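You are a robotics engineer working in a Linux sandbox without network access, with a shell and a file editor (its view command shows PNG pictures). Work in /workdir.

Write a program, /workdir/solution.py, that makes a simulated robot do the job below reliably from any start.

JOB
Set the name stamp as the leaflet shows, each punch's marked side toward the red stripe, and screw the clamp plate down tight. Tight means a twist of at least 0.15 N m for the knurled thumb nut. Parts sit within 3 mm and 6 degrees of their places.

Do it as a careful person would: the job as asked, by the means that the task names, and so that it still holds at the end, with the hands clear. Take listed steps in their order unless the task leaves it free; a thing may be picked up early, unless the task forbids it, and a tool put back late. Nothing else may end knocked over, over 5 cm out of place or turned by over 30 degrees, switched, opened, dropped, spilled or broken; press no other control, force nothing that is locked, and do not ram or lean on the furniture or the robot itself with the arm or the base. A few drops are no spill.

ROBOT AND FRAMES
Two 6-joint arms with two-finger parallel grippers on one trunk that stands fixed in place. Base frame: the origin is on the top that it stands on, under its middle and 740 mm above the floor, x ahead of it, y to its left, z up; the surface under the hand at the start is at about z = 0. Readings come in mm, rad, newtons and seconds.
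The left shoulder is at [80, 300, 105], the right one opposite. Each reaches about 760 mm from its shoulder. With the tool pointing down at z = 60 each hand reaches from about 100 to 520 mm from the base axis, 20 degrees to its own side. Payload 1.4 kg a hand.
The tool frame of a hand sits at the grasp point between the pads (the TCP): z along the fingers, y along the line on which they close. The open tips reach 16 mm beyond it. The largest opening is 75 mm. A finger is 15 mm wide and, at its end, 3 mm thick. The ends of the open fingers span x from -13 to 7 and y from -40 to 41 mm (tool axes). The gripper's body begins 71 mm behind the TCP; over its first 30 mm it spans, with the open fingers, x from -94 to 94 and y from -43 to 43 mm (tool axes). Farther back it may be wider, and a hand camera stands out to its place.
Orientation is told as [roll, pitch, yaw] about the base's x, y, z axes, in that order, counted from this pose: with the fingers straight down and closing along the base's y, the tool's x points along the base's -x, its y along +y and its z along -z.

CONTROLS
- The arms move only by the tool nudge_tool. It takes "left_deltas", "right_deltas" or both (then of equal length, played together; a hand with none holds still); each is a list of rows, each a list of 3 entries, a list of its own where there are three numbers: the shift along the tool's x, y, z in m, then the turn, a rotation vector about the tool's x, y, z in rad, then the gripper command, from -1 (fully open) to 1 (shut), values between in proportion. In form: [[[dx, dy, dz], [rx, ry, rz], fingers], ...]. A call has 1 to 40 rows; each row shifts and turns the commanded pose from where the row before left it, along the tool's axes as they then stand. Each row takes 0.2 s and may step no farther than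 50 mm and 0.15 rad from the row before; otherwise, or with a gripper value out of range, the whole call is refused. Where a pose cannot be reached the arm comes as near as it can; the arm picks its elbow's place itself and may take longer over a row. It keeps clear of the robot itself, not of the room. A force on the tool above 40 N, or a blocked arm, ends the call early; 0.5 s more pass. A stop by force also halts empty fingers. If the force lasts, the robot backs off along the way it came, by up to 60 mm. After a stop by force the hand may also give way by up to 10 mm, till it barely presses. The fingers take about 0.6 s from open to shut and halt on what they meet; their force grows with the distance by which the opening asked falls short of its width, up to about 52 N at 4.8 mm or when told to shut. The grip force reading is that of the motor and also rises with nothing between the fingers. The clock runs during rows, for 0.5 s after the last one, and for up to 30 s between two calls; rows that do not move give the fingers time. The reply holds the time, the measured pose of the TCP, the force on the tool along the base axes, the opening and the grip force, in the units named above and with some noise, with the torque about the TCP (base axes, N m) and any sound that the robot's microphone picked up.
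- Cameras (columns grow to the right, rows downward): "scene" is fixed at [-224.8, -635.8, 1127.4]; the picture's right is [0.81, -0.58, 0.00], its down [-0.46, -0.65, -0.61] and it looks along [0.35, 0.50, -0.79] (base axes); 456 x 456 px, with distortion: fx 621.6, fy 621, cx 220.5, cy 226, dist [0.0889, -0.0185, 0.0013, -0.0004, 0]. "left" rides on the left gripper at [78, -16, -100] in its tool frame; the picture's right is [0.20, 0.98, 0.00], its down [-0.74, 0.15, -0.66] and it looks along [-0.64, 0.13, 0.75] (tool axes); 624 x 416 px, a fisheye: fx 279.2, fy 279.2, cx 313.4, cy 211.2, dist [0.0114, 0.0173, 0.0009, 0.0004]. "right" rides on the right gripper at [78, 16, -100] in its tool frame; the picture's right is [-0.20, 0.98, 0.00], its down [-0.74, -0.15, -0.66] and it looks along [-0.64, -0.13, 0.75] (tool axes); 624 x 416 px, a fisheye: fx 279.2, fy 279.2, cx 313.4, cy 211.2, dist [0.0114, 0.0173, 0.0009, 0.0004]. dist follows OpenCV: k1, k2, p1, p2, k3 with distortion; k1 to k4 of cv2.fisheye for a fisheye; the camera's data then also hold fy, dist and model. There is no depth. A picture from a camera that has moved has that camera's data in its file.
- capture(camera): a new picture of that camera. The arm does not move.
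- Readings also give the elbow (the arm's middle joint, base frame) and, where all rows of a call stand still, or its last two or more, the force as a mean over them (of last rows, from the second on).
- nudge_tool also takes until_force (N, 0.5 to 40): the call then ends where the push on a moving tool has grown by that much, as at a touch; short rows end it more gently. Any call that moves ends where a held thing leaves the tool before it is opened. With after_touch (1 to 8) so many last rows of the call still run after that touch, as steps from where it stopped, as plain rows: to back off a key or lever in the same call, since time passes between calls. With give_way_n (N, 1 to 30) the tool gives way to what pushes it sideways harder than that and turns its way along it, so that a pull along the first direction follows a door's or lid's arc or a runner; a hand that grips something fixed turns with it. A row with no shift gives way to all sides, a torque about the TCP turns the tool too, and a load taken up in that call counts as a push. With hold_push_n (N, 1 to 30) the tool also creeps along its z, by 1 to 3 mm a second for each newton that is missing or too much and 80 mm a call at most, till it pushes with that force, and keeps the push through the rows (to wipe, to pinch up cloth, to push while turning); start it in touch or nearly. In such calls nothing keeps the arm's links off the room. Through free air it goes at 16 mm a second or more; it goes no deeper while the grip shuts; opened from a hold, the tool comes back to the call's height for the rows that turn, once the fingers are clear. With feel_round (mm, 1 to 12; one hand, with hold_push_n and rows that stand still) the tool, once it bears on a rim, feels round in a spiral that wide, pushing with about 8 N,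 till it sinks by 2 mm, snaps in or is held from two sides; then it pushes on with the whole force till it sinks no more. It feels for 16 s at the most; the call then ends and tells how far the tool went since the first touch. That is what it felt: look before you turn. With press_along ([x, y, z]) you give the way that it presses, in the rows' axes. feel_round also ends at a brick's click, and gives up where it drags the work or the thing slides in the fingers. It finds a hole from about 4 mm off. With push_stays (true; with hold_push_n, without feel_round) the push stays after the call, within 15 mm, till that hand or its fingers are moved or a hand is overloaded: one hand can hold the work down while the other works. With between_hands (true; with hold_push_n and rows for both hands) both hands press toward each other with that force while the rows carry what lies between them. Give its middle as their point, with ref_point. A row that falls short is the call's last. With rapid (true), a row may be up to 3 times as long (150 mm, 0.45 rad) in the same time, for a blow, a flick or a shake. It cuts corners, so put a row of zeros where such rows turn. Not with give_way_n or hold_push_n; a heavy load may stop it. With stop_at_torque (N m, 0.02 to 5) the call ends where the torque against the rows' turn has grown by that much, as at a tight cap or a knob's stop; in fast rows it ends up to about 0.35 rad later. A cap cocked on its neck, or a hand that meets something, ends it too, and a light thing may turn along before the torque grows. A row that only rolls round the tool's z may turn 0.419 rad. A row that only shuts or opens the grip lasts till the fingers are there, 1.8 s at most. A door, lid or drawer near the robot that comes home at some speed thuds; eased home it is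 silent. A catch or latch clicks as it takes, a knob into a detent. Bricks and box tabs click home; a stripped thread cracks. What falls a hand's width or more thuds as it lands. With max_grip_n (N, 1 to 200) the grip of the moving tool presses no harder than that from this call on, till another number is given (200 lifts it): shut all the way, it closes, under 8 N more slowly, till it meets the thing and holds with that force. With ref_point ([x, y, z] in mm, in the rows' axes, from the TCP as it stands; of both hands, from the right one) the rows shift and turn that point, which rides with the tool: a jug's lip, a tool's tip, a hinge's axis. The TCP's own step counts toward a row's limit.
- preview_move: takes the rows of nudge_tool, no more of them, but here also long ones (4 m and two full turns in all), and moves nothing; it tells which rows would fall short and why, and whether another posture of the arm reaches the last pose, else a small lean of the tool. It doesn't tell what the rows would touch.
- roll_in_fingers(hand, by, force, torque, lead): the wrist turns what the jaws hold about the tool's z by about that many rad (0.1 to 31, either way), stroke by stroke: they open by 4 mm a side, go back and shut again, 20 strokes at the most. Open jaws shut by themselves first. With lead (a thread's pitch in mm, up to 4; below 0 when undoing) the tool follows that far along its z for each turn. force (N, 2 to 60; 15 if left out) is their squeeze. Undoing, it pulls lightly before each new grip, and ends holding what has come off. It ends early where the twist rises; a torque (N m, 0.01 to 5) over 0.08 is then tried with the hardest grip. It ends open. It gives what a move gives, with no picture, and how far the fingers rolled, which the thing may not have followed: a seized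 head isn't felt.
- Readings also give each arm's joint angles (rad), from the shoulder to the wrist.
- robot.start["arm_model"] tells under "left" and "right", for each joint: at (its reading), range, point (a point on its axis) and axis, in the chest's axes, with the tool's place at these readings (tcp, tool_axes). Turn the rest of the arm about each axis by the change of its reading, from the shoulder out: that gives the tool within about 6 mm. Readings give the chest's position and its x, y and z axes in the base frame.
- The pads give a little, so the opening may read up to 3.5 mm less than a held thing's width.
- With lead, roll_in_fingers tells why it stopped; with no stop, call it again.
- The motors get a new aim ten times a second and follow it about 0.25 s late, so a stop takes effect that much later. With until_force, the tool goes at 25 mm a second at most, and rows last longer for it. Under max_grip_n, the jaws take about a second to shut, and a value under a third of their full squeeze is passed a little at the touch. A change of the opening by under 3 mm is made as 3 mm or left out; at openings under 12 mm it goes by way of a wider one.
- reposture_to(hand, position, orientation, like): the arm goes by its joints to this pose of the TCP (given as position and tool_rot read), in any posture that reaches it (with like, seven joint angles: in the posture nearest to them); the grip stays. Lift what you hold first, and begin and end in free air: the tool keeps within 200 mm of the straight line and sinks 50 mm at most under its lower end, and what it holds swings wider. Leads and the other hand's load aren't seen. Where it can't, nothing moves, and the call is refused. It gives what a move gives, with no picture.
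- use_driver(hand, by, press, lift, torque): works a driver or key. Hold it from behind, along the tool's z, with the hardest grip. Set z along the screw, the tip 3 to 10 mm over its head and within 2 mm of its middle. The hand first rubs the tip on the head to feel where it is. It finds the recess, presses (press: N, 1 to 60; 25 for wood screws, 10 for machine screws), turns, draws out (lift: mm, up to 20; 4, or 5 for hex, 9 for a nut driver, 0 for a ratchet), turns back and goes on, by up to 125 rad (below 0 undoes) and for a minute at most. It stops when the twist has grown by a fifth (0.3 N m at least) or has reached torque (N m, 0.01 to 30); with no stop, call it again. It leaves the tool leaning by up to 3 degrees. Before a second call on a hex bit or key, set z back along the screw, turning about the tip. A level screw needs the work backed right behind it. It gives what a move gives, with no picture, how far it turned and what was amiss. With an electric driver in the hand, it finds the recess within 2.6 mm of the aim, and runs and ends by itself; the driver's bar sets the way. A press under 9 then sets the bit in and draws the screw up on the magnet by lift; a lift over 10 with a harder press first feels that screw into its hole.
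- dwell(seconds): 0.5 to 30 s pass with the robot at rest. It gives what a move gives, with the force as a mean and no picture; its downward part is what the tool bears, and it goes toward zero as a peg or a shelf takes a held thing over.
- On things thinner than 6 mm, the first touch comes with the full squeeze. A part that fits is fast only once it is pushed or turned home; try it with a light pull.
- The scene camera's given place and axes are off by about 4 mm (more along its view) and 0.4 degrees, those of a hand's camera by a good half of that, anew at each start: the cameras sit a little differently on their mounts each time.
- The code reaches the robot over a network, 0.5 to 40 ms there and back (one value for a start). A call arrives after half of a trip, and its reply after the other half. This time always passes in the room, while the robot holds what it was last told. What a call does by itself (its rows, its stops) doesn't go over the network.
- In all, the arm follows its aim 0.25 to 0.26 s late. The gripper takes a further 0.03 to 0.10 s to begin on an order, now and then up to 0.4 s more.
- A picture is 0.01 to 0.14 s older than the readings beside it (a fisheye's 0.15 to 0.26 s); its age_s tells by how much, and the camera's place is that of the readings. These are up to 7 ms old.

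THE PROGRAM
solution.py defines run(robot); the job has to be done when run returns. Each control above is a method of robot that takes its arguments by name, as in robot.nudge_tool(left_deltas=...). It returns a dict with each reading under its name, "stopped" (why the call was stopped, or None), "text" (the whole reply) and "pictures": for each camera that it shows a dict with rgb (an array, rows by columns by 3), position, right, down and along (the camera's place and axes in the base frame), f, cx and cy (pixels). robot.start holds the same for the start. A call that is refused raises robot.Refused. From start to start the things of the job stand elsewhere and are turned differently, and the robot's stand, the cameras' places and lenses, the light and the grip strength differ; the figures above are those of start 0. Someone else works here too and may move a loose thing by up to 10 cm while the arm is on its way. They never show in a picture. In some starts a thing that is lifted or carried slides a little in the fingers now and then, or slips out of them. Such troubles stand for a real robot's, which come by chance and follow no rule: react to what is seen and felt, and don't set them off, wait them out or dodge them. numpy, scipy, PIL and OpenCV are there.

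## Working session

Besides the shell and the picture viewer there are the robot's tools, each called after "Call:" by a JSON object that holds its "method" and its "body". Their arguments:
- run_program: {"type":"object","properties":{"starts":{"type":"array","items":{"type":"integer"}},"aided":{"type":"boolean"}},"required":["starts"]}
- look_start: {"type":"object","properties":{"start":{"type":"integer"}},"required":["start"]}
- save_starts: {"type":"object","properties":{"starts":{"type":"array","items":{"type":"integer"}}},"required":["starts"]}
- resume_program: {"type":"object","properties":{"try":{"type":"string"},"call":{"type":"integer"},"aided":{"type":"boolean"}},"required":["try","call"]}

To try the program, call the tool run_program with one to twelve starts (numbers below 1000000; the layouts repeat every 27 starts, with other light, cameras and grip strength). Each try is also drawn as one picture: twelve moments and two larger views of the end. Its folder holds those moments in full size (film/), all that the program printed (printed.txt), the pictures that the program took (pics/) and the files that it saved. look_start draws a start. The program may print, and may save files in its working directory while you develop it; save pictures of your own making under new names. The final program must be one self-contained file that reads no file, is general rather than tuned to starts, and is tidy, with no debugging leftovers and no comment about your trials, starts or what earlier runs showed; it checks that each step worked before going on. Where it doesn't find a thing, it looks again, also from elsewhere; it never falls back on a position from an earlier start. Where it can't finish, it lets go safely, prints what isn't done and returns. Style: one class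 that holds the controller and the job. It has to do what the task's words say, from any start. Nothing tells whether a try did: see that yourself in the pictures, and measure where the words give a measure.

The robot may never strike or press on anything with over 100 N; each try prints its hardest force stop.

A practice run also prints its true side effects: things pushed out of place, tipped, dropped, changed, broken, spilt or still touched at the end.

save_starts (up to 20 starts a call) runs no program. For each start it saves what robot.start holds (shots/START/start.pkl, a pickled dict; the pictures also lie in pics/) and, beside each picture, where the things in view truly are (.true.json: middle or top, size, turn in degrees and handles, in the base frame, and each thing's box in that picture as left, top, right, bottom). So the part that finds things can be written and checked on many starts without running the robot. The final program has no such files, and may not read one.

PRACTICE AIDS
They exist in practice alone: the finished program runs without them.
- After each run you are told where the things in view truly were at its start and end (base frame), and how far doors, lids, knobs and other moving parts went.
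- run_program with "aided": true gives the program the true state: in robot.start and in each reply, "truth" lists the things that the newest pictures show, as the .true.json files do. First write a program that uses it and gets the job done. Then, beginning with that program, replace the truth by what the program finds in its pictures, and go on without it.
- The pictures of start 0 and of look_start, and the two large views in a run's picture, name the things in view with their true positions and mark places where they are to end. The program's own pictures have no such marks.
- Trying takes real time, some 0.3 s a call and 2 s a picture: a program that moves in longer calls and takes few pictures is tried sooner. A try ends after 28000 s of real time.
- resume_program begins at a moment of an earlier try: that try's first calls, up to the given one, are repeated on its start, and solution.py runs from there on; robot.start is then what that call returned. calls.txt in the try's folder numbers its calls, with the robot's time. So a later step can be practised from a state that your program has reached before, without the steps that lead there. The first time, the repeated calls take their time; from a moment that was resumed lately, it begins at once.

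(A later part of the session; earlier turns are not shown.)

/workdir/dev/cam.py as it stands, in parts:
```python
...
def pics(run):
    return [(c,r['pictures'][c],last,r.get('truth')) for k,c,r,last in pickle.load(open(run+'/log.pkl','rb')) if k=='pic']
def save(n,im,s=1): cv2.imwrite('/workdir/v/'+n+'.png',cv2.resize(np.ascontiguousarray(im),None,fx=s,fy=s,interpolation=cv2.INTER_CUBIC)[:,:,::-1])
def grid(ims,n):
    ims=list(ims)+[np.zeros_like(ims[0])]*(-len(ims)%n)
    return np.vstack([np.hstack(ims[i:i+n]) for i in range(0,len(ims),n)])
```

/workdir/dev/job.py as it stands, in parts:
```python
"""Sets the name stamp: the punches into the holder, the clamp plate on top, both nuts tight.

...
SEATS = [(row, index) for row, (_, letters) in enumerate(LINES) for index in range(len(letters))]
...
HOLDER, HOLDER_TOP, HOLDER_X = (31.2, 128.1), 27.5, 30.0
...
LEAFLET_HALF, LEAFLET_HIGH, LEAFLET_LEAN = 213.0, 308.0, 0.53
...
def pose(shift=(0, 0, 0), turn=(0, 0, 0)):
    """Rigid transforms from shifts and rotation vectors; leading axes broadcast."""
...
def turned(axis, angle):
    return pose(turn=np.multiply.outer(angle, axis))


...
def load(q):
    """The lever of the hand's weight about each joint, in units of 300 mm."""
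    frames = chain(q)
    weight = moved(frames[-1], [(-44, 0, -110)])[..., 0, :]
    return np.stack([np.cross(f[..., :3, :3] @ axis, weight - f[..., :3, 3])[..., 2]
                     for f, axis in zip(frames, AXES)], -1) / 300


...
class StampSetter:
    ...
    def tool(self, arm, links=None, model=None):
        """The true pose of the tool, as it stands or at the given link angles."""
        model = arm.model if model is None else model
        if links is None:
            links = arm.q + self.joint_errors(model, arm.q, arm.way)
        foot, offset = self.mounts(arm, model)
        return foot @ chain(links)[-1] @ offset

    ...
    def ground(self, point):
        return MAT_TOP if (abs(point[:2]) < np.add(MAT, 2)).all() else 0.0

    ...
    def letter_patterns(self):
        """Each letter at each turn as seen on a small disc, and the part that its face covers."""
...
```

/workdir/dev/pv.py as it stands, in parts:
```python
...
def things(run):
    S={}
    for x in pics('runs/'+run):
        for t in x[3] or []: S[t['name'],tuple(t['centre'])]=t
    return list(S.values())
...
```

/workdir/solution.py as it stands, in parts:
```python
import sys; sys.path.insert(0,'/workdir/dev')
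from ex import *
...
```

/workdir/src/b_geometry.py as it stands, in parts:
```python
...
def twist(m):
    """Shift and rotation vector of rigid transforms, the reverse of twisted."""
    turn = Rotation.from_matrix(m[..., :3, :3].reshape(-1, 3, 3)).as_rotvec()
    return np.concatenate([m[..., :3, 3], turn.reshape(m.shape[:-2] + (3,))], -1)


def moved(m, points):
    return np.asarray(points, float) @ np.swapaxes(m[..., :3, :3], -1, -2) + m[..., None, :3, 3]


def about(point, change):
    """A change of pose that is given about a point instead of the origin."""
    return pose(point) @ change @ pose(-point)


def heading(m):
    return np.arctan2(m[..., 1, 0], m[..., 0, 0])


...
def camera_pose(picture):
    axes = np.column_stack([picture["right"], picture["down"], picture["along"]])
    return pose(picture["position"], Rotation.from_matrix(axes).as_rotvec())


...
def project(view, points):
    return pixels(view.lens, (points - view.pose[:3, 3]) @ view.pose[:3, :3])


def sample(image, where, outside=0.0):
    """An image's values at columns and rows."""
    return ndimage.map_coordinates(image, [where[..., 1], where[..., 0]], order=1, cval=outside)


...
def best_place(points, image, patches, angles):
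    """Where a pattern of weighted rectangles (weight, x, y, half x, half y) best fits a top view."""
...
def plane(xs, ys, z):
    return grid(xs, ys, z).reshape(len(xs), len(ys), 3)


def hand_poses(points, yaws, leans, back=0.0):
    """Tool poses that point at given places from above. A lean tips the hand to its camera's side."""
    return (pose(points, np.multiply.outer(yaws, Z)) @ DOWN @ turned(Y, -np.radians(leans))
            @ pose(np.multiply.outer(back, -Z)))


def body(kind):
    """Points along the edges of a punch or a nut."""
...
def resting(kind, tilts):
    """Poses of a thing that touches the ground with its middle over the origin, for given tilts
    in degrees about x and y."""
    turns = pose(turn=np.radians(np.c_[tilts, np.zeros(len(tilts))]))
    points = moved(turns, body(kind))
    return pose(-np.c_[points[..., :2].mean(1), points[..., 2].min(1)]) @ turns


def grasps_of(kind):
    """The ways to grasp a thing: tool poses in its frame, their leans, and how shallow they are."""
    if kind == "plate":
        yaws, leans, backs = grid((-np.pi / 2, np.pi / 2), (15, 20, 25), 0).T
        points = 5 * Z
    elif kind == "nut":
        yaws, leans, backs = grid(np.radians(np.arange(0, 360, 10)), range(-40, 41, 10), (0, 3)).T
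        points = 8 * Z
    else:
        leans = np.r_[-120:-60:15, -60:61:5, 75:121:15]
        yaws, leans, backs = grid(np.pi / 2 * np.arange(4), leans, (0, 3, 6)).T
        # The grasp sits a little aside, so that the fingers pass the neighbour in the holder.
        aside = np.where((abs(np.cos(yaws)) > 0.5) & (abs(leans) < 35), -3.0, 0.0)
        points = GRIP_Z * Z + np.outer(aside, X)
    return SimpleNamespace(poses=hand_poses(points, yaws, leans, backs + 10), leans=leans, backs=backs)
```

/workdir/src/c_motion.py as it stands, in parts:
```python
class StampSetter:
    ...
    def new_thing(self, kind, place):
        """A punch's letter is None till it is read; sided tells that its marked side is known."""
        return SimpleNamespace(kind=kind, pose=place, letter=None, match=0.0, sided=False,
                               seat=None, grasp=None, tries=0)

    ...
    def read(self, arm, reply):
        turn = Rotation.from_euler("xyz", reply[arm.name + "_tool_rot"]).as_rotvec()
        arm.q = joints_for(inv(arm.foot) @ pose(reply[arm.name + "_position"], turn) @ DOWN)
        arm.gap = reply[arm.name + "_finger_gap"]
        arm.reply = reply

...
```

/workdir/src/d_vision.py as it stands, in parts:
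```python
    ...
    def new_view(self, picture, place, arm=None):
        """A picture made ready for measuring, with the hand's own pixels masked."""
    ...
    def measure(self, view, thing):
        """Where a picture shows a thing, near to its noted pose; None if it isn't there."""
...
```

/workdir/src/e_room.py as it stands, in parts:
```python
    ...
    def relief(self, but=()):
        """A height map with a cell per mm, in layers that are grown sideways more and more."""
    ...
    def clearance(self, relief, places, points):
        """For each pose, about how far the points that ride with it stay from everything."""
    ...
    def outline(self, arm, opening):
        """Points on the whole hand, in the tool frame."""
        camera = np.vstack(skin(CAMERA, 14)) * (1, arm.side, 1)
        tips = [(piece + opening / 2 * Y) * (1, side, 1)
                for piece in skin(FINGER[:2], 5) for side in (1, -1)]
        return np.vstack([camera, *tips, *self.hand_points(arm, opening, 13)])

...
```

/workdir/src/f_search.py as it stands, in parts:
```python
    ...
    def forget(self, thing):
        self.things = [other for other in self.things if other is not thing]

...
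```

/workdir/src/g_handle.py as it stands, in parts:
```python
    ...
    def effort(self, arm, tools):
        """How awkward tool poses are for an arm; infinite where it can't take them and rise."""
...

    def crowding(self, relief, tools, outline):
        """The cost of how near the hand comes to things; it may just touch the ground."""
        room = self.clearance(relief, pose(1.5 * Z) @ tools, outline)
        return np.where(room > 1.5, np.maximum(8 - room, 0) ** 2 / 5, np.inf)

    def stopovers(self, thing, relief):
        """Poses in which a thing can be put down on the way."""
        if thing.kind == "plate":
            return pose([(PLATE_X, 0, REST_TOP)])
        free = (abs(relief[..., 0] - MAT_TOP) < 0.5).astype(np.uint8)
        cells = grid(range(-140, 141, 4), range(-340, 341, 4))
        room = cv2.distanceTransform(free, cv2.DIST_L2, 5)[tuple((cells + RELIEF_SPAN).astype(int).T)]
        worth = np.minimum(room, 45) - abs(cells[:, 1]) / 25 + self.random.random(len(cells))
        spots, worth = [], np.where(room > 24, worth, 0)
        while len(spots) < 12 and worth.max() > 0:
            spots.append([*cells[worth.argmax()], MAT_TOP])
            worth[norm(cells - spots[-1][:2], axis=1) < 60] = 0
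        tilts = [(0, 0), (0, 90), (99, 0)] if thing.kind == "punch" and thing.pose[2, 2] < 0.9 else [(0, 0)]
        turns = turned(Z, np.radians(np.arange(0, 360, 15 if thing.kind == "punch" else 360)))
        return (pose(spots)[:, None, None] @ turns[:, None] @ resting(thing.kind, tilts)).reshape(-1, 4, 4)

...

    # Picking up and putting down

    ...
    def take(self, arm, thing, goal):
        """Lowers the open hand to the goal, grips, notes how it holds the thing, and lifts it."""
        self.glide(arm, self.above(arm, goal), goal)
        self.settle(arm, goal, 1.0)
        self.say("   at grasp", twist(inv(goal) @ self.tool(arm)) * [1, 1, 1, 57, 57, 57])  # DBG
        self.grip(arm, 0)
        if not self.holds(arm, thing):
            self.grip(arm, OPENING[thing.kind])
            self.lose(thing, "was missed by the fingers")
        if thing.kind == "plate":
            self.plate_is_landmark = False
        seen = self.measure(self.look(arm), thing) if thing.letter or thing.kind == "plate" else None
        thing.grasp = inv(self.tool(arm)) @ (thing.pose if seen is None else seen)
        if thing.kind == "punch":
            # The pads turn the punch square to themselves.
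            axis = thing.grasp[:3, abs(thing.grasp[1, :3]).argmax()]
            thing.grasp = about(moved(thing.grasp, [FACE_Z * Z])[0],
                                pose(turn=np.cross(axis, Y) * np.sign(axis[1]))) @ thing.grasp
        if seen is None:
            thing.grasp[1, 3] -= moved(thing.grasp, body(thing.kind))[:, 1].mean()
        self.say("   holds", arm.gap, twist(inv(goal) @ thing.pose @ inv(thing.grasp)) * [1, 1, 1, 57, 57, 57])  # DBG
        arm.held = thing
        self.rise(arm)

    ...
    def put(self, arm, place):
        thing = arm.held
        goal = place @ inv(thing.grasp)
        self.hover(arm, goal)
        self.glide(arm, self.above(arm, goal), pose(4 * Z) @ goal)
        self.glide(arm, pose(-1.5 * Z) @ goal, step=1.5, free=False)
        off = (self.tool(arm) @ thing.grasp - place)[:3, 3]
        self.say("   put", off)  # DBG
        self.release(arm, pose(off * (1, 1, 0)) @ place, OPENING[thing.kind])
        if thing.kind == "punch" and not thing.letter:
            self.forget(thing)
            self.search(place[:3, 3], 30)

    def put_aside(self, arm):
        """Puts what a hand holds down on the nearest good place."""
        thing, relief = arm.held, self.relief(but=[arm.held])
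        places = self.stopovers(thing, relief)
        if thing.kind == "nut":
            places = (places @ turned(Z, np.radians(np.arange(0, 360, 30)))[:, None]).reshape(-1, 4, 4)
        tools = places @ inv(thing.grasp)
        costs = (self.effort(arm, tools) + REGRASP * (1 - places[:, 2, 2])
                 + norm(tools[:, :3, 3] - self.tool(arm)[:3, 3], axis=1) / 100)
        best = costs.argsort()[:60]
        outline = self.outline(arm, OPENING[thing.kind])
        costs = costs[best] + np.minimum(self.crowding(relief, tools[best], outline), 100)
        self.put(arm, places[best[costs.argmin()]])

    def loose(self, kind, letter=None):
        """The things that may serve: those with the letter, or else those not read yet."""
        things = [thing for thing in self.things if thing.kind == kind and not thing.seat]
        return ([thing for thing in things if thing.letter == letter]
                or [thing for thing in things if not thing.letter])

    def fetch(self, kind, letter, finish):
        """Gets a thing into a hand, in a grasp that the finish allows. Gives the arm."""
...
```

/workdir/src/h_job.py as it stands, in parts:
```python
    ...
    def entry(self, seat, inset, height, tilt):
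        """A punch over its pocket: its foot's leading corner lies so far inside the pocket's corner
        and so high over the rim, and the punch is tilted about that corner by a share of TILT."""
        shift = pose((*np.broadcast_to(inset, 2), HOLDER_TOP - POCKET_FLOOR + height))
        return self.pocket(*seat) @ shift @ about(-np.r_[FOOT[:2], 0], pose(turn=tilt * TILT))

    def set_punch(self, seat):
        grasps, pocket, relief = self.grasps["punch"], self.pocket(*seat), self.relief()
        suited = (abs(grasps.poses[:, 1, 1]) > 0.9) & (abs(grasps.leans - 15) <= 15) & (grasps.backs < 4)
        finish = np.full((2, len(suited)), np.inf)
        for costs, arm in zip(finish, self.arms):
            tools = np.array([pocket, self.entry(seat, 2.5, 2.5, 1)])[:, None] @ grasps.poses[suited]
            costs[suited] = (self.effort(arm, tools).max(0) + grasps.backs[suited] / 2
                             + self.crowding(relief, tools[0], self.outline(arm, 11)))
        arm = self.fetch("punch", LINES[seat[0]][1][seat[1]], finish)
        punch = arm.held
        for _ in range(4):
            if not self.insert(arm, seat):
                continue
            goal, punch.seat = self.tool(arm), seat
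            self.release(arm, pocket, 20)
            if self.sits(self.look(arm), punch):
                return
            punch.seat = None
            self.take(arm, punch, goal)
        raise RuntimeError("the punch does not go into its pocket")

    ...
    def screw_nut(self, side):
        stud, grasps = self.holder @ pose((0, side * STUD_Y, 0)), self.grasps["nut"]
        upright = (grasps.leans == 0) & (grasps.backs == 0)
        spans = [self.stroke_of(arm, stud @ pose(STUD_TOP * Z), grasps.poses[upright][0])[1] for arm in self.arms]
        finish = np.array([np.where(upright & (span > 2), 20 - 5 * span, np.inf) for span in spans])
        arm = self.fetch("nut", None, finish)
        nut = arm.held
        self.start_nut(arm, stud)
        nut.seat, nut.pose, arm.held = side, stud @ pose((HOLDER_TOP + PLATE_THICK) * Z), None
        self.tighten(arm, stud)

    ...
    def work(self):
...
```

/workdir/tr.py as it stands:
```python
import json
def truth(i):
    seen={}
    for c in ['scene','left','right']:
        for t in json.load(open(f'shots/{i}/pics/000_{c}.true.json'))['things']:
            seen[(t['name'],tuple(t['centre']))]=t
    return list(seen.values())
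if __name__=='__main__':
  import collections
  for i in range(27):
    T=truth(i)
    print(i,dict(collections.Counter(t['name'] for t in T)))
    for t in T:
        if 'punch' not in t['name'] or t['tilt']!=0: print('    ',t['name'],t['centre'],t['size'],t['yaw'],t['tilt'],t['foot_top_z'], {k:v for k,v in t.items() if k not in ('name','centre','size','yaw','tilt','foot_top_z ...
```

```bash
cd /workdir && cat > dev/harness.py <<'EOF'


# ---- development harness ----
import os, pickle, time, traceback, json
np.set_printoptions(precision=2, suppress=True, linewidth=250)


class Proxy:
    def __init__(s, robot, n=0):
        s.r, s.n, s.start, s.Refused, s.clock, s.truth = robot, n, robot.start, robot.Refused, 0, None

    def __getattr__(s, name):
        f = getattr(s.r, name)

        def call(**k):
            s.n += 1
            r = f(**k)
            s.clock = r.get("clock", s.clock)
            if r.get("truth"):
                s.truth = r["truth"]
            for line in r["text"].split("\n"):
                if "sound" in line or "heard" in line or "out of reach" in line or "stopped" in line:
                    print("%d %.0f   !! %s" % (s.n, s.clock, line[:200]), file=open("log.txt", "a"))
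            return r
        return call


class Dev(StampSetter):
    skip, stop = 0, None

    def say(s, *a):
        print(getattr(s.robot, "n", 0), "%.0f" % getattr(s.robot, "clock", 0), *a, file=open("log.txt", "a"))

    def look(s, arm):
        v = super().look(arm)
        if not v.sure or norm(v.fit.six[:3]) > 5 or v.fit.share < .7:
            s.say("   view", arm.name, "sure" if v.sure else "UNSURE", "%.2f" % v.fit.share, v.fit.good.sum(), v.fit.six * [1, 1, 1, 57, 57, 57])
        pickle.dump((s.robot.n, arm.name, v.pose, s.tool(arm), arm.gap, s.robot.truth, s.base), open("views.pkl", "ab"))
        return v

    def persist(s, task, step, *a):
        s.count = getattr(s, "count", -1) + 1
        if s.count < s.skip:
            return True
        if s.stop is not None and s.count >= s.stop:
            return True
        state = {k: v for k, v in s.__dict__.items() if k not in ("robot", "views", "patterns", "grasps", "skip", "stop")}
        pickle.dump(state, open("ck_%02d_%d.pkl" % (s.count, s.robot.n), "wb"))
        s.say("==", task, "real %.0f cpu %.0f" % (time.time() - T0, time.process_time()))
        return super().persist(task, step, *a)


T0 = time.time()


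def run(robot):
    try:
        if RESUME:
            s = Dev.__new__(Dev)
            s.__dict__.update(pickle.load(open(RESUME, "rb")))
            s.robot, s.views = Proxy(robot, int(RESUME[:-4].split("_")[-1])), []
            s.patterns, s.grasps = s.letter_patterns(), {kind: grasps_of(kind) for kind in OPENING}
            s.skip, s.count, s.mount_camera = s.count, -1, None
            Dev.mount_camera = lambda s, arm: None
            del s.mount_camera
        else:
            s = Dev(Proxy(robot))
        s.stop = STOP
        s.work()
        s.say("END real %.0f cpu %.0f" % (time.time() - T0, time.process_time()))
    except Exception:
        print(traceback.format_exc(), file=open("log.txt", "a"))
        raise
EOF
cat > build.sh <<'EOF'
# usage: sh build.sh [dev [STOP [RESUME]] | final]
cd /workdir; cat src/[a-z]_*.py > dev/job.py
if [ "$1" = dev ]; then
  cat dev/job.py dev/harness.py > solution.py
  echo "STOP = ${2:-None}" >> solution.py
  if [ -n "$3" ]; then echo "RESUME = '/workdir/$3'" >> solution.py; else echo "RESUME = None" >> solution.py; fi
fi
if [ "$1" = final ]; then grep -v '# DBG$' dev/job.py | cat -s > /tmp/s.py; python3 dev/tidy.py; fi
python3 -m py_compile dev/job.py solution.py
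EOF
sh build.sh && cat > dev/off.py <<'EOF'
# offline planner test on the true layouts
import sys,pickle,time; sys.path[:0]=['/workdir/dev','/workdir']
from job import *
from tr import truth
np.set_printoptions(precision=2,suppress=True,linewidth=200)
class O(StampSetter):
    verbose=False
    def say(s,*a):
        if s.verbose: print(*a)
    def pick(s,arm,thing,grasp): arm.held=thing; thing.grasp=inv(grasp); s.n+=1
    def put(s,arm,place):
        t=arm.held; t.pose=place; arm.held=None
        if t.kind=='punch' and place[2,2]>.9 and not t.letter: t.letter=t.true; t.sided=True; t.pose=place@turned(Z,np.pi*s.random.integers(2))
    def insert(s,arm,seat): return True
    def release(s,arm,place,o): arm.held.pose,arm.held=place,None
    def look(s,arm): return None
    def sits(s,v,p): return True
    def start_nut(s,a,b): pass
    def tighten(s,a,b): pass
    def search(s,*a): raise RuntimeError('search')
def build(st,seed=0):
    T=truth(st); pl=[t for t in T if t['name']=='clamp plate'][0]['centre']; o=np.array([pl[0]+85,pl[1],0])
    j=O(SimpleNamespace(start=pickle.load(open(f'/workdir/shots/{st}/start.pkl','rb')))); j.base=pose(-o); j.n=0
    j.leaflet=SimpleNamespace(pose=pose((185,0,0),LEAFLET_LEAN*Y),half=210)
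    L=list(np.random.default_rng(seed).permutation(list('DIVRASHABRASS')))
    for t in T:
        c=np.array(t['centre'])-o
        if 'punch' in t['name']:
            tilt={0:(0,0),90:(0,90),100:(99,0)}[t['tilt']]
            p=pose((*c[:2],j.ground(c)),np.radians(t['yaw']+(90 if t['tilt']==100 else 0))*Z)@resting('punch',[tilt])[0]
            th=j.new_thing('punch',p); th.true=str(L.pop()) if 'letter' in t['name'] else 'E'
            if not t['tilt']: th.letter=th.true; th.sided=True
            j.things.append(th)
        if 'nut' in t['name']:
            j.things.append(j.new_thing('nut',pose((*c[:2],9.2)) if not t['tilt'] else pose((*c[:2],0),np.pi/2*Z)@resting('nut',[(40,0)])[0]))
    return j,L
if __name__=='__main__':
  for st in map(int,sys.argv[1:]):
    j,L=build(st); t0=time.time(); out=[]
    for seat in SEATS:
        n=j.n
        try: j.set_punch(seat); out.append(j.n-n)
        except RuntimeError as e: out.append(str(e)[-12:]); 
    try:
        n=j.n; a=j.fetch('plate',None,np.array([j.effort(arm,j.holder@pose(HOLDER_TOP*Z)@j.grasps['plate'].poses) for arm in j.arms])); a.held=None; j.plate.pose=j.holder@pose(HOLDER_TOP*Z); out.append(('P',j.n-n))
        for s in(1,-1): n=j.n; j.screw_nut(s); out.append(j.n-n)
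    except RuntimeError as e: out.append(str(e))
    print(st,L,out,j.n,'%.0fs'%(time.time()-t0),[(t.pose[:3,3].round().tolist(),t.pose[:3,2].round(1).tolist()) for t in j.lost],flush=True)
EOF
export OMP_NUM_THREADS=1; (timeout 500 python3 dev/off.py 0 2 4 6 8 10 12 14 16 18 20 22 24 26 > v/o1.txt 2>&1 & timeout 500 python3 dev/off.py 1 3 5 7 9 11 13 15 17 19 21 23 25 > v/o2.txt 2>&1; wait); cat v/o1.txt v/o2.txt
```

```text
0 [np.str_('A')] [1, 2, 1, 1, 1, 1, 2, 1, 1, 2, 'search', 1, 2, ('P', 1), 2, 2] 21 37s []
2 [] [1, 1, 1, 1, 2, 1, 2, 2, 1, 2, 2, 1, 3, ('P', 1), 1, 1] 23 49s []
4 [] [1, 2, 3, 1, 1, 1, 2, 2, 2, 1, 2, 1, 't be reached', ('P', 1), 2, 2] 24 52s [([200.0, 267.0, 10.0], [-0.1, 1.0, -0.2])]
6 [] [2, 2, 1, 2, 1, 1, 5, 2, 1, 2, 2, 1, 1, ('P', 1), 1, 1] 26 87s []
8 [] [2, 1, 1, 1, 1, 1, 1, 1, 1, 1, 't be reached', 1, 1, ('P', 1), 1, 2] 17 22s [([192.0, 83.0, 7.0], [-0.7, -0.7, 0.0])]
10 [] [1, 2, 1, 1, 2, 1, 2, 1, 1, 1, 1, 1, 2, ('P', 1), 1, 2] 21 28s []
12 [] [2, 1, 2, 1, 1, 1, 1, 1, 1, 1, 1, 2, 2, ('P', 1), 1, 1] 20 24s []
14 [] [1, 2, 5, 1, 1, 1, 1, 1, 2, 2, 't be reached', 2, 2, ('P', 1), 1, 1] 24 99s [([-193.0, 179.0, 10.0], [0.2, 1.0, -0.2])]
16 [] [1, 1, 1, 1, 1, 1, 1, 2, 2, 1, 2, 2, 2, ('P', 1), 1, 1] 21 26s []
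18 [] [1, 1, 1, 1, 2, 1, 2, 2, 1, 2, 2, 2, 2, ('P', 1), 1, "the nut can't be reached"] 22 30s [([161.0, 20.0, 8.0], [0.6, -0.0, 0.8])]
20 [] [1, 1, 6, 1, 1, 1, 2, 1, 2, 2, 2, 1, 1, ('P', 1), 1, 2] 26 36s []
1 [] [1, 1, 1, 1, 1, 1, 1, 1, 1, 1, 2, 1, 1, ('P', 1), 1, 1] 17 32s []
3 [] ['t be reached', 1, 1, 1, 1, 1, 2, 1, 1, 2, 2, 1, 2, ('P', 1), 1, 1] 19 34s [([191.0, -283.0, 10.0], [0.0, 1.0, -0.2])]
5 [] [1, 1, 1, 1, 1, 1, 2, 2, 2, 1, 2, 1, 2, ('P', 1), 1, 2] 22 33s []
7 [] [2, 2, 1, 1, 1, 1, 1, 1, 2, 1, 1, 1, 2, ('P', 1), 1, 1] 20 32s []
9 [] [1, 4, 1, 1, 1, 1, 1, 2, 1, 2, 2, 1, 1, ('P', 1), 1, 1] 22 41s []
11 [] [1, 't be reached', 1, 1, 1, 1, 1, 1, 1, 2, 2, 1, 2, ('P', 1), 2, 2] 20 29s [([-197.0, -252.0, 10.0], [-0.2, -1.0, -0.2])]
13 [] [2, 2, 2, 1, 1, 1, 1, 1, 1, 1, 1, 2, 2, ('P', 1), 1, 1] 21 28s []
15 [] [2, 1, 3, 1, 1, 1, 1, 2, 2, 2, 1, 2, 2, ('P', 1), 1, 2] 25 35s []
17 [] [1, 2, 2, 1, 1, 1, 2, 1, 1, 1, 1, 1, 1, ('P', 1), 2, "the nut can't be reached"] 19 24s [([161.0, 147.0, 8.0], [0.6, -0.0, 0.8])]
19 [] [2, 2, 1, 1, 1, 1, 2, 1, 1, 1, 2, 1, 3, ('P', 1), 1, 2] 23 34s []
21 [] [1, 1, 2, 1, 1, 1, 2, 1, 1, 1, 2, 1, 2, ('P', 1), 2, 1] 21 28s []
23 [] [2, 1, 2, 1, 1, 1, 1, 1, 1, 2, 2, 1, 2, ('P', 1), 1, 1] 21 26s []
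25 [] [1, 1, 3, 1, 1, 1, 1, 1, 't be reached', 1, 2, 2, 2, ('P', 1), 1, 2] 21 39s [([174.0, 42.0, 7.0], [0.1, 1.0, 0.0])]
```

```bash
cd /workdir && cat > dev/t9.py <<'EOF'
from off import *
import cam
ims=[]
for st in (3,4,8,11,14,25,17,18,6,26):
    j,L=build(st); S=j.robot.start
    base=j.base
    pic=S['pictures']['scene']; v=j.new_view(pic,j.base@camera_pose(pic))
    P=plane(np.arange(150,300,2),np.arange(-450,450,2),6); Lg=sample(v.channels[LIGHT],project(v,P)); wood=np.median(Lg[8:15]); I=np.clip(Lg/wood-1.35,-.25,.25)
    p=best_place(P,I,[(1,8,0,8,213),(-1,-8,0,8,213),(-1,8,228,8,15),(-1,8,-228,8,15)],np.radians(np.arange(-14,14.1,.5)))
    print(st,p[:2,3],np.degrees(heading(p)),[(t['name'][:5],t['yaw'],t['tilt'],t['size']) for t in truth(st) if t['tilt']])
    for t in j.things:
        if t.pose[2,2]<.9:
            best=None
            for c in('left','right','scene'):
                pic=S['pictures'][c]; v=SimpleNamespace(lens=pic,pose=j.base@camera_pose(pic)); u=project(v,moved(t.pose,body(t.kind)))
                if (u>15).all() and (u<np.array(pic['rgb'].shape[1::-1])-15).all() and (best is None or np.ptp(u,axis=0).max()>best[0]): best=np.ptp(u,axis=0).max(),pic,u,c
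            if best is None: continue
            _,pic,u,c=best; m=u.mean(0).round().astype(int); im=np.pad(pic['rgb'],((30,30),(30,30),(0,0)))[m[1]:m[1]+60,m[0]:m[0]+60]; im=cv2.resize(im,None,fx=4,fy=4,interpolation=cv2.INTER_CUBIC)
            for q in (u-m+30.5)*4: cv2.circle(im,tuple(q.astype(int)),1,(255,0,0),-1)
            cv2.putText(im,'%d %s %.1f'%(st,c,t.pose[2,2]),(3,16),0,.55,(255,255,0),2); ims.append(im)
cam.save('a',cam.grid(ims,6))
EOF
python3 dev/t9.py
```

```text
3 [184. -50.] 0.0 [('lette', 90.0, 100, [15.0, 18.0, 31.0])]
4 [208.  46.] 0.0 [('lette', 97.0, 100, [15.0, 18.0, 31.0]), ('lette', 180.0, 90, [15.0, 18.0, 31.0])]
8 [196.   6.] -3.5 [('lette', -135.0, 90, [15.0, 18.0, 31.0])]
11 [194.  -4.] 0.0 [('lette', -103.0, 100, [15.0, 18.0, 31.0])]
14 [192.  10.] 0.0 [('lette', 69.0, 90, [15.0, 18.0, 31.0]), ('lette', -134.0, 90, [15.0, 18.0, 31.0]), ('lette', 76.0, 100, [15.0, 18.0, 31.0]), ('lette', -91.0, 100, [15.0, 18.0, 31.0])]
25 [200. -44.] 2.5 [('lette', 83.0, 90, [15.0, 18.0, 31.0]), ('lette', 70.0, 100, [15.0, 18.0, 31.0])]
17 [196.  -2.] 1.5000000000000002 [('knurl', 63.0, 40, [26.0, 26.0, 10.0])]
18 [198.   6.] 0.0 [('knurl', 57.0, 42, [26.0, 26.0, 10.0])]
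6 [200. -18.] 1.5000000000000002 [('lette', 153.0, 90, [15.0, 18.0, 31.0]), ('lette', -92.0, 100, [15.0, 18.0, 31.0]), ('lette', 16.0, 90, [15.0, 18.0, 31.0])]
26 [200. 118.] 2.0 [('lette', -14.0, 100, [15.0, 18.0, 31.0])]
```

View /workdir/v/a.png

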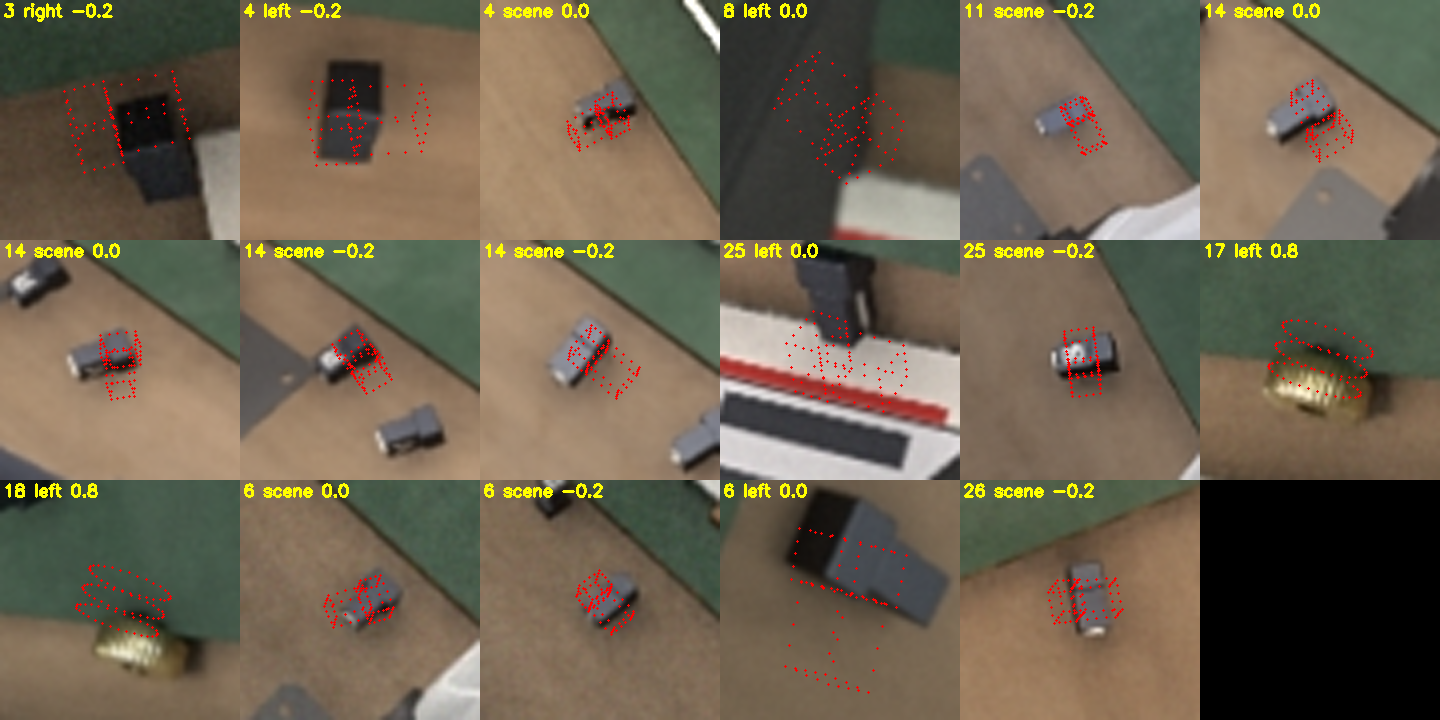

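```bash
cd /workdir && python3 - <<'EOF'
p='dev/off.py'; s=open(p).read()
s=s.replace("""    j.leaflet=SimpleNamespace(pose=pose((185,0,0),LEAFLET_LEAN*Y),half=210)
""","""    pic=j.robot.start['pictures']['scene']; v=j.new_view(pic,j.base@camera_pose(pic))
    P=plane(np.arange(150,300,2),np.arange(-450,450,2),6); Lg=sample(v.channels[LIGHT],project(v,P)); wood=np.median(Lg[8:15]); I=np.clip(Lg/wood-1.35,-.25,.25)
    p=best_place(P,I,[(1,8,0,8,213),(-1,-8,0,8,213),(-1,8,228,8,15),(-1,8,-228,8,15)],np.radians(np.arange(-14,14.1,.5)))
    j.leaflet=SimpleNamespace(pose=p@turned(Y,LEAFLET_LEAN),half=210)
""")
s=s.replace("""            p=pose((*c[:2],j.ground(c)),np.radians(t['yaw']+(90 if t['tilt']==100 else 0))*Z)@resting('punch',[tilt])[0]
""","""            p=max((pose((*c[:2],j.ground(c)),np.radians(t['yaw']+(90 if t['tilt']==90 else 0)+f)*Z)@resting('punch',[tilt])[0] for f in(0,180)),key=lambda p:p[:2,2]@(np.sign(c[:2])*(abs(c[:2])>MAT)))
""")
s=s.replace("pose((*c[:2],0),np.pi/2*Z)@resting","pose((*c[:2],0),np.pi/2*Z)@resting").replace("np.random.default_rng(seed).permutation(list('DIVRASHABRASS'))","map(str,np.random.default_rng(seed).permutation(list('DIVRASHABRASS')))")
open(p,'w').write(s)
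EOF
cat > dev/t10.py <<'EOF'
from off import *
for st in map(int,sys.argv[1:]):
    j,L=build(st)
    for t in j.things:
        if t.pose[2,2]<.9:
            G=j.grasps[t.kind]; rel=j.relief(but=[t]); out=[]
            for arm in j.arms:
                tools=t.pose@G.poses; e=j.effort(arm,tools); ok=np.isfinite(e)
                room=j.clearance(rel,tools[ok],j.outline(arm,OPENING[t.kind])) if ok.any() else np.zeros(0)
                c=e[ok]+j.crowding(rel,tools[ok],j.outline(arm,OPENING[t.kind])) if ok.any() else np.zeros(0)
                out.append('%s ik %d free %d room %.1f cost %.1f'%(arm.name,ok.sum(),np.isfinite(c).sum(),room.max() if len(room) else -99,c.min() if len(c) else np.inf))
            m=moved(t.pose,body(t.kind)).mean(0); print(st,t.kind,m[:2].round(),(m-j.base[:3,3])[:2].round(),t.pose[:3,2],out)
EOF
cd dev; python3 t10.py 2 3 4 6 8 9 10 11 13 14 15 17 18 19 20 22 25 26
```

```text
Traceback (most recent call last):
  File "/workdir/dev/t10.py", line 3, in <module>
    j,L=build(st)
        ~~~~~^^^^
  File "/workdir/dev/off.py", line 22, in build
    T=truth(st); pl=[t for t in T if t['name']=='clamp plate'][0]['centre']; o=np.array([pl[0]+85,pl[1],0])
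  File "/workdir/tr.py", line 5, in truth
    for t in json.load(open(f'shots/{i}/pics/000_{c}.true.json'))['things']:
                       ~~~~^^^^^^^^^^^^^^^^^^^^^^^^^^^^^^^^^^^^^
FileNotFoundError: [Errno 2] No such file or directory: 'shots/2/pics/000_scene.true.json'
```

```bash
cd /workdir && python3 dev/t10.py 2 3 4 6 8 9 10 11 13 14 15 17 18 19 20 22 25 26
```

```text
2 punch [-187.  143.] [158. 193.] [-0.99 -0.03 -0.16] ['left ik 18 free 14 room 6.3 cost 0.1', 'right ik 1 free 0 room -2.2 cost inf']
3 punch [ 191. -270.] [ 536. -320.] [ 0.99 -0.   -0.16] ['left ik 0 free 0 room -99.0 cost inf', 'right ik 3 free 0 room -16.6 cost inf']
4 punch [198. 280.] [543. 330.] [ 0.98  0.12 -0.16] ['left ik 3 free 0 room -5.5 cost inf', 'right ik 0 free 0 room -99.0 cost inf']
4 punch [-181.  -36.] [164.  14.] [-0. -1.  0.] ['left ik 11 free 9 room 4.0 cost 3.2', 'right ik 24 free 15 room 4.0 cost 3.2']
6 punch [-194. -253.] [ 151. -203.] [-0.45 -0.89  0.  ] ['left ik 3 free 2 room 4.0 cost 2.3', 'right ik 27 free 2 room 4.5 cost 3.8']
6 punch [-199.  -83.] [146. -33.] [-0.99  0.03 -0.16] ['left ik 15 free 8 room 6.3 cost 0.1', 'right ik 15 free 8 room 6.3 cost 0.1']
6 punch [-66. 406.] [279. 456.] [-0.28  0.96  0.  ] ['left ik 28 free 22 room 7.5 cost 0.0', 'right ik 0 free 0 room -99.0 cost inf']
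8 punch [183.  74.] [528. 224.] [ 0.71 -0.71  0.  ] ['left ik 6 free 0 room -3.6 cost inf', 'right ik 0 free 0 room -99.0 cost inf']
9 punch [-193. -155.] [ 102. -155.] [-1.    0.09  0.  ] ['left ik 6 free 5 room 7.5 cost 1.8', 'right ik 15 free 10 room 7.5 cost 0.1']
10 punch [-193.   -5.] [152.  95.] [-0.93 -0.37  0.  ] ['left ik 24 free 13 room 7.5 cost 0.0', 'right ik 9 free 3 room 7.5 cost 0.7']
11 punch [-200. -265.] [ 145. -215.] [-0.96  0.22 -0.16] ['left ik 0 free 0 room -99.0 cost inf', 'right ik 18 free 5 room 6.3 cost 0.3']
13 punch [-190.  -30.] [105. -30.] [-0.99  0.12  0.  ] ['left ik 9 free 0 room -0.8 cost inf', 'right ik 12 free 2 room 4.0 cost 3.0']
14 punch [-193. -179.] [ 102. -179.] [-0.93  0.36  0.  ] ['left ik 3 free 2 room 4.0 cost 4.2', 'right ik 18 free 12 room 4.0 cost 3.5']
14 punch [-202.  130.] [ 93. 130.] [-0.72  0.69  0.  ] ['left ik 12 free 8 room 7.5 cost 0.0', 'right ik 6 free 4 room 5.7 cost 0.4']
14 punch [-190.  191.] [105. 191.] [-0.96  0.24 -0.16] ['left ik 15 free 3 room 2.0 cost 4.9', 'right ik 1 free 0 room -3.5 cost inf']
14 punch [-194. -105.] [ 101. -105.] [-0.99  0.02 -0.16] ['left ik 12 free 9 room 6.3 cost 0.5', 'right ik 15 free 12 room 6.3 cost 0.1']
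15 punch [-183. -329.] [ 162. -279.] [-0.57 -0.82  0.  ] ['left ik 0 free 0 room -99.0 cost inf', 'right ik 40 free 0 room -14.0 cost inf']
17 nut [164. 147.] [459.  97.] [ 0.64 -0.    0.77] ['left ik 0 free 0 room -99.0 cost inf', 'right ik 0 free 0 room -99.0 cost inf']
18 nut [164.  20.] [459.  20.] [ 0.64 -0.    0.77] ['left ik 0 free 0 room -99.0 cost inf', 'right ik 0 free 0 room -99.0 cost inf']
19 punch [-190.   37.] [105. -63.] [-0.99 -0.03 -0.16] ['left ik 12 free 7 room 6.3 cost 0.1', 'right ik 12 free 7 room 4.8 cost 1.2']
20 punch [-190.   24.] [155.  74.] [-0.07  1.    0.  ] ['left ik 24 free 18 room 7.5 cost 0.0', 'right ik 9 free 7 room 7.5 cost 0.4']
20 punch [-201. -255.] [ 144. -205.] [-0.98 -0.17  0.  ] ['left ik 0 free 0 room -99.0 cost inf', 'right ik 18 free 8 room 7.5 cost 0.1']
22 punch [-197.  317.] [148. 467.] [-0.33 -0.95  0.  ] ['left ik 23 free 7 room 7.5 cost 0.0', 'right ik 0 free 0 room -99.0 cost inf']
25 punch [176.  55.] [521. 105.] [ 0.99 -0.12  0.  ] ['left ik 3 free 1 room 2.5 cost 5.7', 'right ik 0 free 0 room -99.0 cost inf']
25 punch [-193. -178.] [ 152. -128.] [-0.93  0.34 -0.16] ['left ik 8 free 5 room 5.8 cost 0.5', 'right ik 23 free 15 room 6.3 cost 0.1']
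26 punch [ -92. -401.] [ 203. -401.] [-0.24 -0.96 -0.16] ['left ik 0 free 0 room -99.0 cost inf', 'right ik 28 free 19 room 6.3 cost 0.1']
```

```bash
cd /workdir && python3 - <<'EOF'
p='src/b_geometry.py'; s=open(p).read()
i=s.index('def grasps_of(kind):')
s=s[:i]+'''def grasps_of(kind):
    """The ways to grasp a thing: tool poses in its frame, with their leans and their drawbacks.
    A grasp that is skew or off its usual height is odd: it only gets a thing out of a corner."""
    quarters = np.pi / 2 * np.arange(4)
    height, options = {
        "plate": (5, (quarters[1::2], (15, 20, 25), 0, 0, 0)),
        "nut": (8, (np.radians(np.arange(0, 360, 10)), range(-70, 71, 10), (0, 3), 0, 0)),
        "punch": (GRIP_Z, (quarters, np.r_[-135:-60:7.5, -60:60:5, 60:136:7.5], (0, 3, 6),
                           (0, -9, -17), (0, -0.28, 0.28)))}[kind]
    yaws, leans, backs, lows, skews = grid(*options).T
    # A punch is held a little aside, so that the fingers pass its neighbour in the holder.
    aside = -3.0 * (kind == "punch") * (abs(np.cos(yaws)) > 0.5) * (abs(leans) < 35)
    points = np.outer(height + lows, Z) + np.outer(aside, X)
    return SimpleNamespace(
        poses=hand_poses(points, yaws, leans, backs + 10) @ turned(Z, skews), leans=leans,
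        drawbacks=backs / 2 + 3 * (lows != 0) + 4 * (skews != 0), odd=(lows != 0) | (skews != 0))
'''
open(p,'w').write(s)

p='src/g_handle.py'; s=open(p).read()
i=s.index('        tilts = [(0, 0), (0, 90)'); j=s.index('    # Picking up and putting down')
s=s[:i]+'''        tilts = [(0, 0)]
        if thing.pose[2, 2] < 0.9:
            tilts += [(0, 90), (99, 0)] if thing.kind == "punch" else [(25, 0), (45, 0)]
        turns = turned(Z, np.radians(np.arange(0, 360, 20)))[:, None] @ resting(thing.kind, tilts)
        return (pose(spots)[:, None, None] @ turns).reshape(-1, 4, 4)

    def plan(self, thing, finish):
        """The cheapest chain of grasps that ends in one which the finish, a cost for each arm and
        grasp, allows. Gives its first link: arm, grasp, and the pose to put the thing down in."""
        grasps, relief = self.grasps[thing.kind], self.relief(but=[thing])
        outlines = [self.outline(arm, OPENING[thing.kind]) for arm in self.arms]
        first = np.array([self.effort(arm, thing.pose @ grasps.poses) for arm in self.arms])
        for costs, outline in zip(first, outlines):
            self.add_crowding(costs, relief, thing.pose @ grasps.poses, outline)
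        first += grasps.drawbacks + 3 * thing.tries * self.random.random(first.shape)
        direct = first + finish + (np.inf if thing.kind == "punch" and not thing.letter else 0)
        a, g = np.unravel_index(direct.argmin(), direct.shape)
        link = SimpleNamespace(cost=direct[a, g], thing=thing, arm=self.arms[a],
                               grasp=grasps.poses[g], stopover=None)
        if link.cost < REGRASP:
            self.say("  plan", thing.letter or thing.kind, thing.pose[:2, 3].round(), "%.1f direct" % link.cost, link.arm.name, grasps.leans[g], grasps.drawbacks[g])  # DBG
            return link
        keep = ~grasps.odd | (first.min(0) < np.sort(first.min(0))[:40].max())
        poses, first, finish = grasps.poses[keep], first[:, keep], finish[:, keep]
        places = self.stopovers(thing, relief)
        costs = np.array([self.effort(arm, places[:, None] @ poses) for arm in self.arms])
        unchecked = np.ones(costs.shape[:2], bool)
        while True:
            onward = finish
            for _ in range(3):
                rest = costs + (onward + grasps.drawbacks[keep])[:, None]
                via = costs + rest.min((0, 2))[:, None] + REGRASP
                onward = np.minimum(finish, via.min(1))
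            total = first + via.min(1)
            a, g = np.unravel_index(total.argmin(), total.shape)
            place = via[a, :, g].argmin()
            if not total[a, g] < link.cost:
                self.say("  plan", thing.letter or thing.kind, thing.pose[:2, 3].round(), "%.1f direct" % link.cost, link.arm.name)  # DBG
                return link
            if not unchecked[:, place].any():
                self.say("  plan", thing.letter or thing.kind, thing.pose[:2, 3].round(), "%.1f" % total[a, g], self.arms[a].name, grasps.leans[keep][g], grasps.drawbacks[keep][g], "->", places[place][:2, 3].round(), places[place][:3, 2])  # DBG
                return SimpleNamespace(cost=total[a, g], thing=thing, arm=self.arms[a],
                                       grasp=poses[g], stopover=places[place])
            unchecked[:, place] = False
            for row, outline in zip(costs[:, place], outlines):
                self.add_crowding(row, relief, places[place] @ poses, outline)

'''+s[j:]
s=s.replace("        unchecked = np.ones(costs.shape[:2], bool)\n","        checked = np.zeros(len(places), bool)\n").replace("if not unchecked[:, place].any():","if checked[place]:").replace("unchecked[:, place] = False","checked[place] = True")
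s=s.replace('''    def crowding(self, relief, tools, outline):
        """The cost of how near the hand comes to things; it may just touch the ground."""
        room = self.clearance(relief, pose(1.5 * Z) @ tools, outline)
        return np.where(room > 1.5, np.maximum(8 - room, 0) ** 2 / 5, np.inf)
''','''    def add_crowding(self, costs, relief, tools, outline):
        """Adds to the costs of tool poses for how near the hand comes to things."""
        usable = np.isfinite(costs)
        room = self.clearance(relief, pose(1.5 * Z) @ tools[usable], outline)
        costs[usable] += np.where(room > 1.5, np.maximum(8 - room, 0) ** 2 / 5, np.inf)
''')
i=s.index('        seen = self.measure(self.look(arm), thing) if'); j=s.index('        arm.held = thing\n')
s=s[:i]+'''        thing.grasp = inv(self.tool(arm)) @ thing.pose
        if thing.kind == "punch":
            # The pads turn a punch square to themselves.
            axis = thing.grasp[:3, abs(thing.grasp[1, :3]).argmax()]
            thing.grasp = about(10 * Z, pose(turn=np.cross(axis, Y) * np.sign(axis[1]))) @ thing.grasp
        if thing.kind != "plate":
            thing.grasp[1, 3] -= moved(thing.grasp, body(thing.kind))[:, 1].mean()
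        thing.pose = self.tool(arm) @ thing.grasp
        self.say("   holds", arm.gap, twist(inv(goal) @ thing.pose @ inv(thing.grasp)) * [1, 1, 1, 57, 57, 57])  # DBG
        arm.held = thing
        if thing.letter:
            seen = self.measure(self.look(arm), thing)
            if seen is not None:
                thing.grasp = thing.grasp @ pose((inv(thing.pose) @ seen)[:3, 3])
'''+s[j+len('        arm.held = thing\n'):]
s=s.replace('''        if thing.kind == "punch" and not thing.letter:
            self.forget(thing)''','''        if place[2, 2] < 0.99 or (thing.kind == "punch" and not thing.letter):
            self.forget(thing)''')
i=s.index('        if thing.kind == "nut":\n            places = (places @'); j=s.index('    def loose(')
s=s[:i]+'''        tools = places @ inv(thing.grasp)
        costs = self.effort(arm, tools)
        self.add_crowding(costs, relief, tools, self.outline(arm, OPENING[thing.kind]))
        costs += REGRASP * (1 - places[:, 2, 2]) + norm(tools - self.tool(arm), axis=(1, 2)) / 100
        self.put(arm, places[costs.argmin()])

'''+s[j:]
open(p,'w').write(s)

p='src/h_job.py'; s=open(p).read()
s=s.replace('''& (grasps.backs < 4)''','''& (grasps.drawbacks < 2)''')
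s=s.replace('''            tools = np.array([pocket, self.entry(seat, 2.5, 2.5, 1)])[:, None] @ grasps.poses[suited]
            costs[suited] = (self.effort(arm, tools).max(0) + grasps.backs[suited] / 2
                             + self.crowding(relief, tools[0], self.outline(arm, 11)))
''','''            tools = np.array([pocket, self.entry(seat, 2.5, 2.5, 1)])[:, None] @ grasps.poses
            costs[suited] = self.effort(arm, tools[:, suited]).max(0) + grasps.drawbacks[suited]
            self.add_crowding(costs, relief, tools[0], self.outline(arm, 11))
''')
s=s.replace("(grasps.backs == 0)","(grasps.drawbacks == 0)")
open(p,'w').write(s)

p='dev/t10.py'; s=open(p).read()
s=s.replace("c=e[ok]+j.crowding(rel,tools[ok],j.outline(arm,OPENING[t.kind])) if ok.any() else np.zeros(0)","c=e+G.drawbacks; j.add_crowding(c,rel,tools,j.outline(arm,OPENING[t.kind]))")
open(p,'w').write(s)
p='dev/off.py'; s=open(p).read()
s=s.replace("        if t.kind=='punch' and place[2,2]>.9","        if t.kind=='nut': t.pose=pose((*place[:2,3],9.2))\n        if t.kind=='punch' and place[2,2]>.9")
open(p,'w').write(s)
EOF
sh build.sh; python3 dev/t10.py 3 4 8 13 14 15 17 18 25
```

```text
3 punch [ 191. -270.] [ 536. -320.] [ 0.99 -0.   -0.16] ['left ik 0 free 0 room -99.0 cost inf', 'right ik 108 free 0 room -0.7 cost inf']
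4 punch [198. 280.] [543. 330.] [ 0.98  0.12 -0.16] ['left ik 108 free 37 room 7.1 cost 6.0', 'right ik 0 free 0 room -99.0 cost inf']
4 punch [-181.  -36.] [164.  14.] [-0. -1.  0.] ['left ik 240 free 159 room 4.0 cost 4.7', 'right ik 262 free 159 room 4.0 cost 4.7']
8 punch [183.  74.] [528. 224.] [ 0.71 -0.71  0.  ] ['left ik 149 free 13 room 2.2 cost 12.1', 'right ik 0 free 0 room -99.0 cost inf']
13 punch [-190.  -30.] [105. -30.] [-0.99  0.12  0.  ] ['left ik 222 free 71 room 7.0 cost 4.6', 'right ik 302 free 62 room 5.9 cost 4.0']
14 punch [-193. -179.] [ 102. -179.] [-0.93  0.36  0.  ] ['left ik 50 free 34 room 4.0 cost 6.2', 'right ik 366 free 214 room 4.0 cost 5.0']
14 punch [-202.  130.] [ 93. 130.] [-0.72  0.69  0.  ] ['left ik 216 free 153 room 7.5 cost 2.3', 'right ik 236 free 128 room 7.5 cost 3.4']
14 punch [-190.  191.] [105. 191.] [-0.96  0.24 -0.16] ['left ik 267 free 149 room 7.0 cost 4.8', 'right ik 62 free 7 room 2.0 cost 12.5']
14 punch [-194. -105.] [ 101. -105.] [-0.99  0.02 -0.16] ['left ik 270 free 205 room 9.4 cost 3.4', 'right ik 312 free 202 room 9.4 cost 3.0']
15 punch [-183. -329.] [ 162. -279.] [-0.57 -0.82  0.  ] ['left ik 36 free 5 room 2.6 cost 8.7', 'right ik 515 free 12 room 4.0 cost 10.6']
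17 nut [164. 147.] [459.  97.] [ 0.64 -0.    0.77] ['left ik 18 free 5 room 1.4 cost 9.2', 'right ik 2 free 1 room 0.5 cost 9.9']
18 nut [164.  20.] [459.  20.] [ 0.64 -0.    0.77] ['left ik 14 free 5 room 1.4 cost 9.2', 'right ik 10 free 4 room 1.4 cost 9.2']
25 punch [176.  55.] [521. 105.] [ 0.99 -0.12  0.  ] ['left ik 129 free 20 room 4.0 cost 8.1', 'right ik 8 free 0 room -39.3 cost inf']
25 punch [-193. -178.] [ 152. -128.] [-0.93  0.34 -0.16] ['left ik 192 free 143 room 9.3 cost 3.5', 'right ik 434 free 306 room 9.4 cost 3.0']
```

```bash
cd /workdir && timeout 300 python3 dev/off.py 1 17 15 && sh build.sh dev 4
```

```text
1 [] [1, 1, 1, 1, 1, 1, 1, 1, 1, 1, 2, 1, 1, ('P', 1), 1, 1] 17 15s []
17 [] [1, 2, 2, 1, 1, 1, 2, 1, 1, 1, 1, 1, 1, ('P', 1), 2, 2] 21 52s []
15 [] [2, 1, 3, 1, 1, 1, 1, 2, 2, 2, 1, 2, 2, ('P', 1), 1, 2] 25 42s []
```

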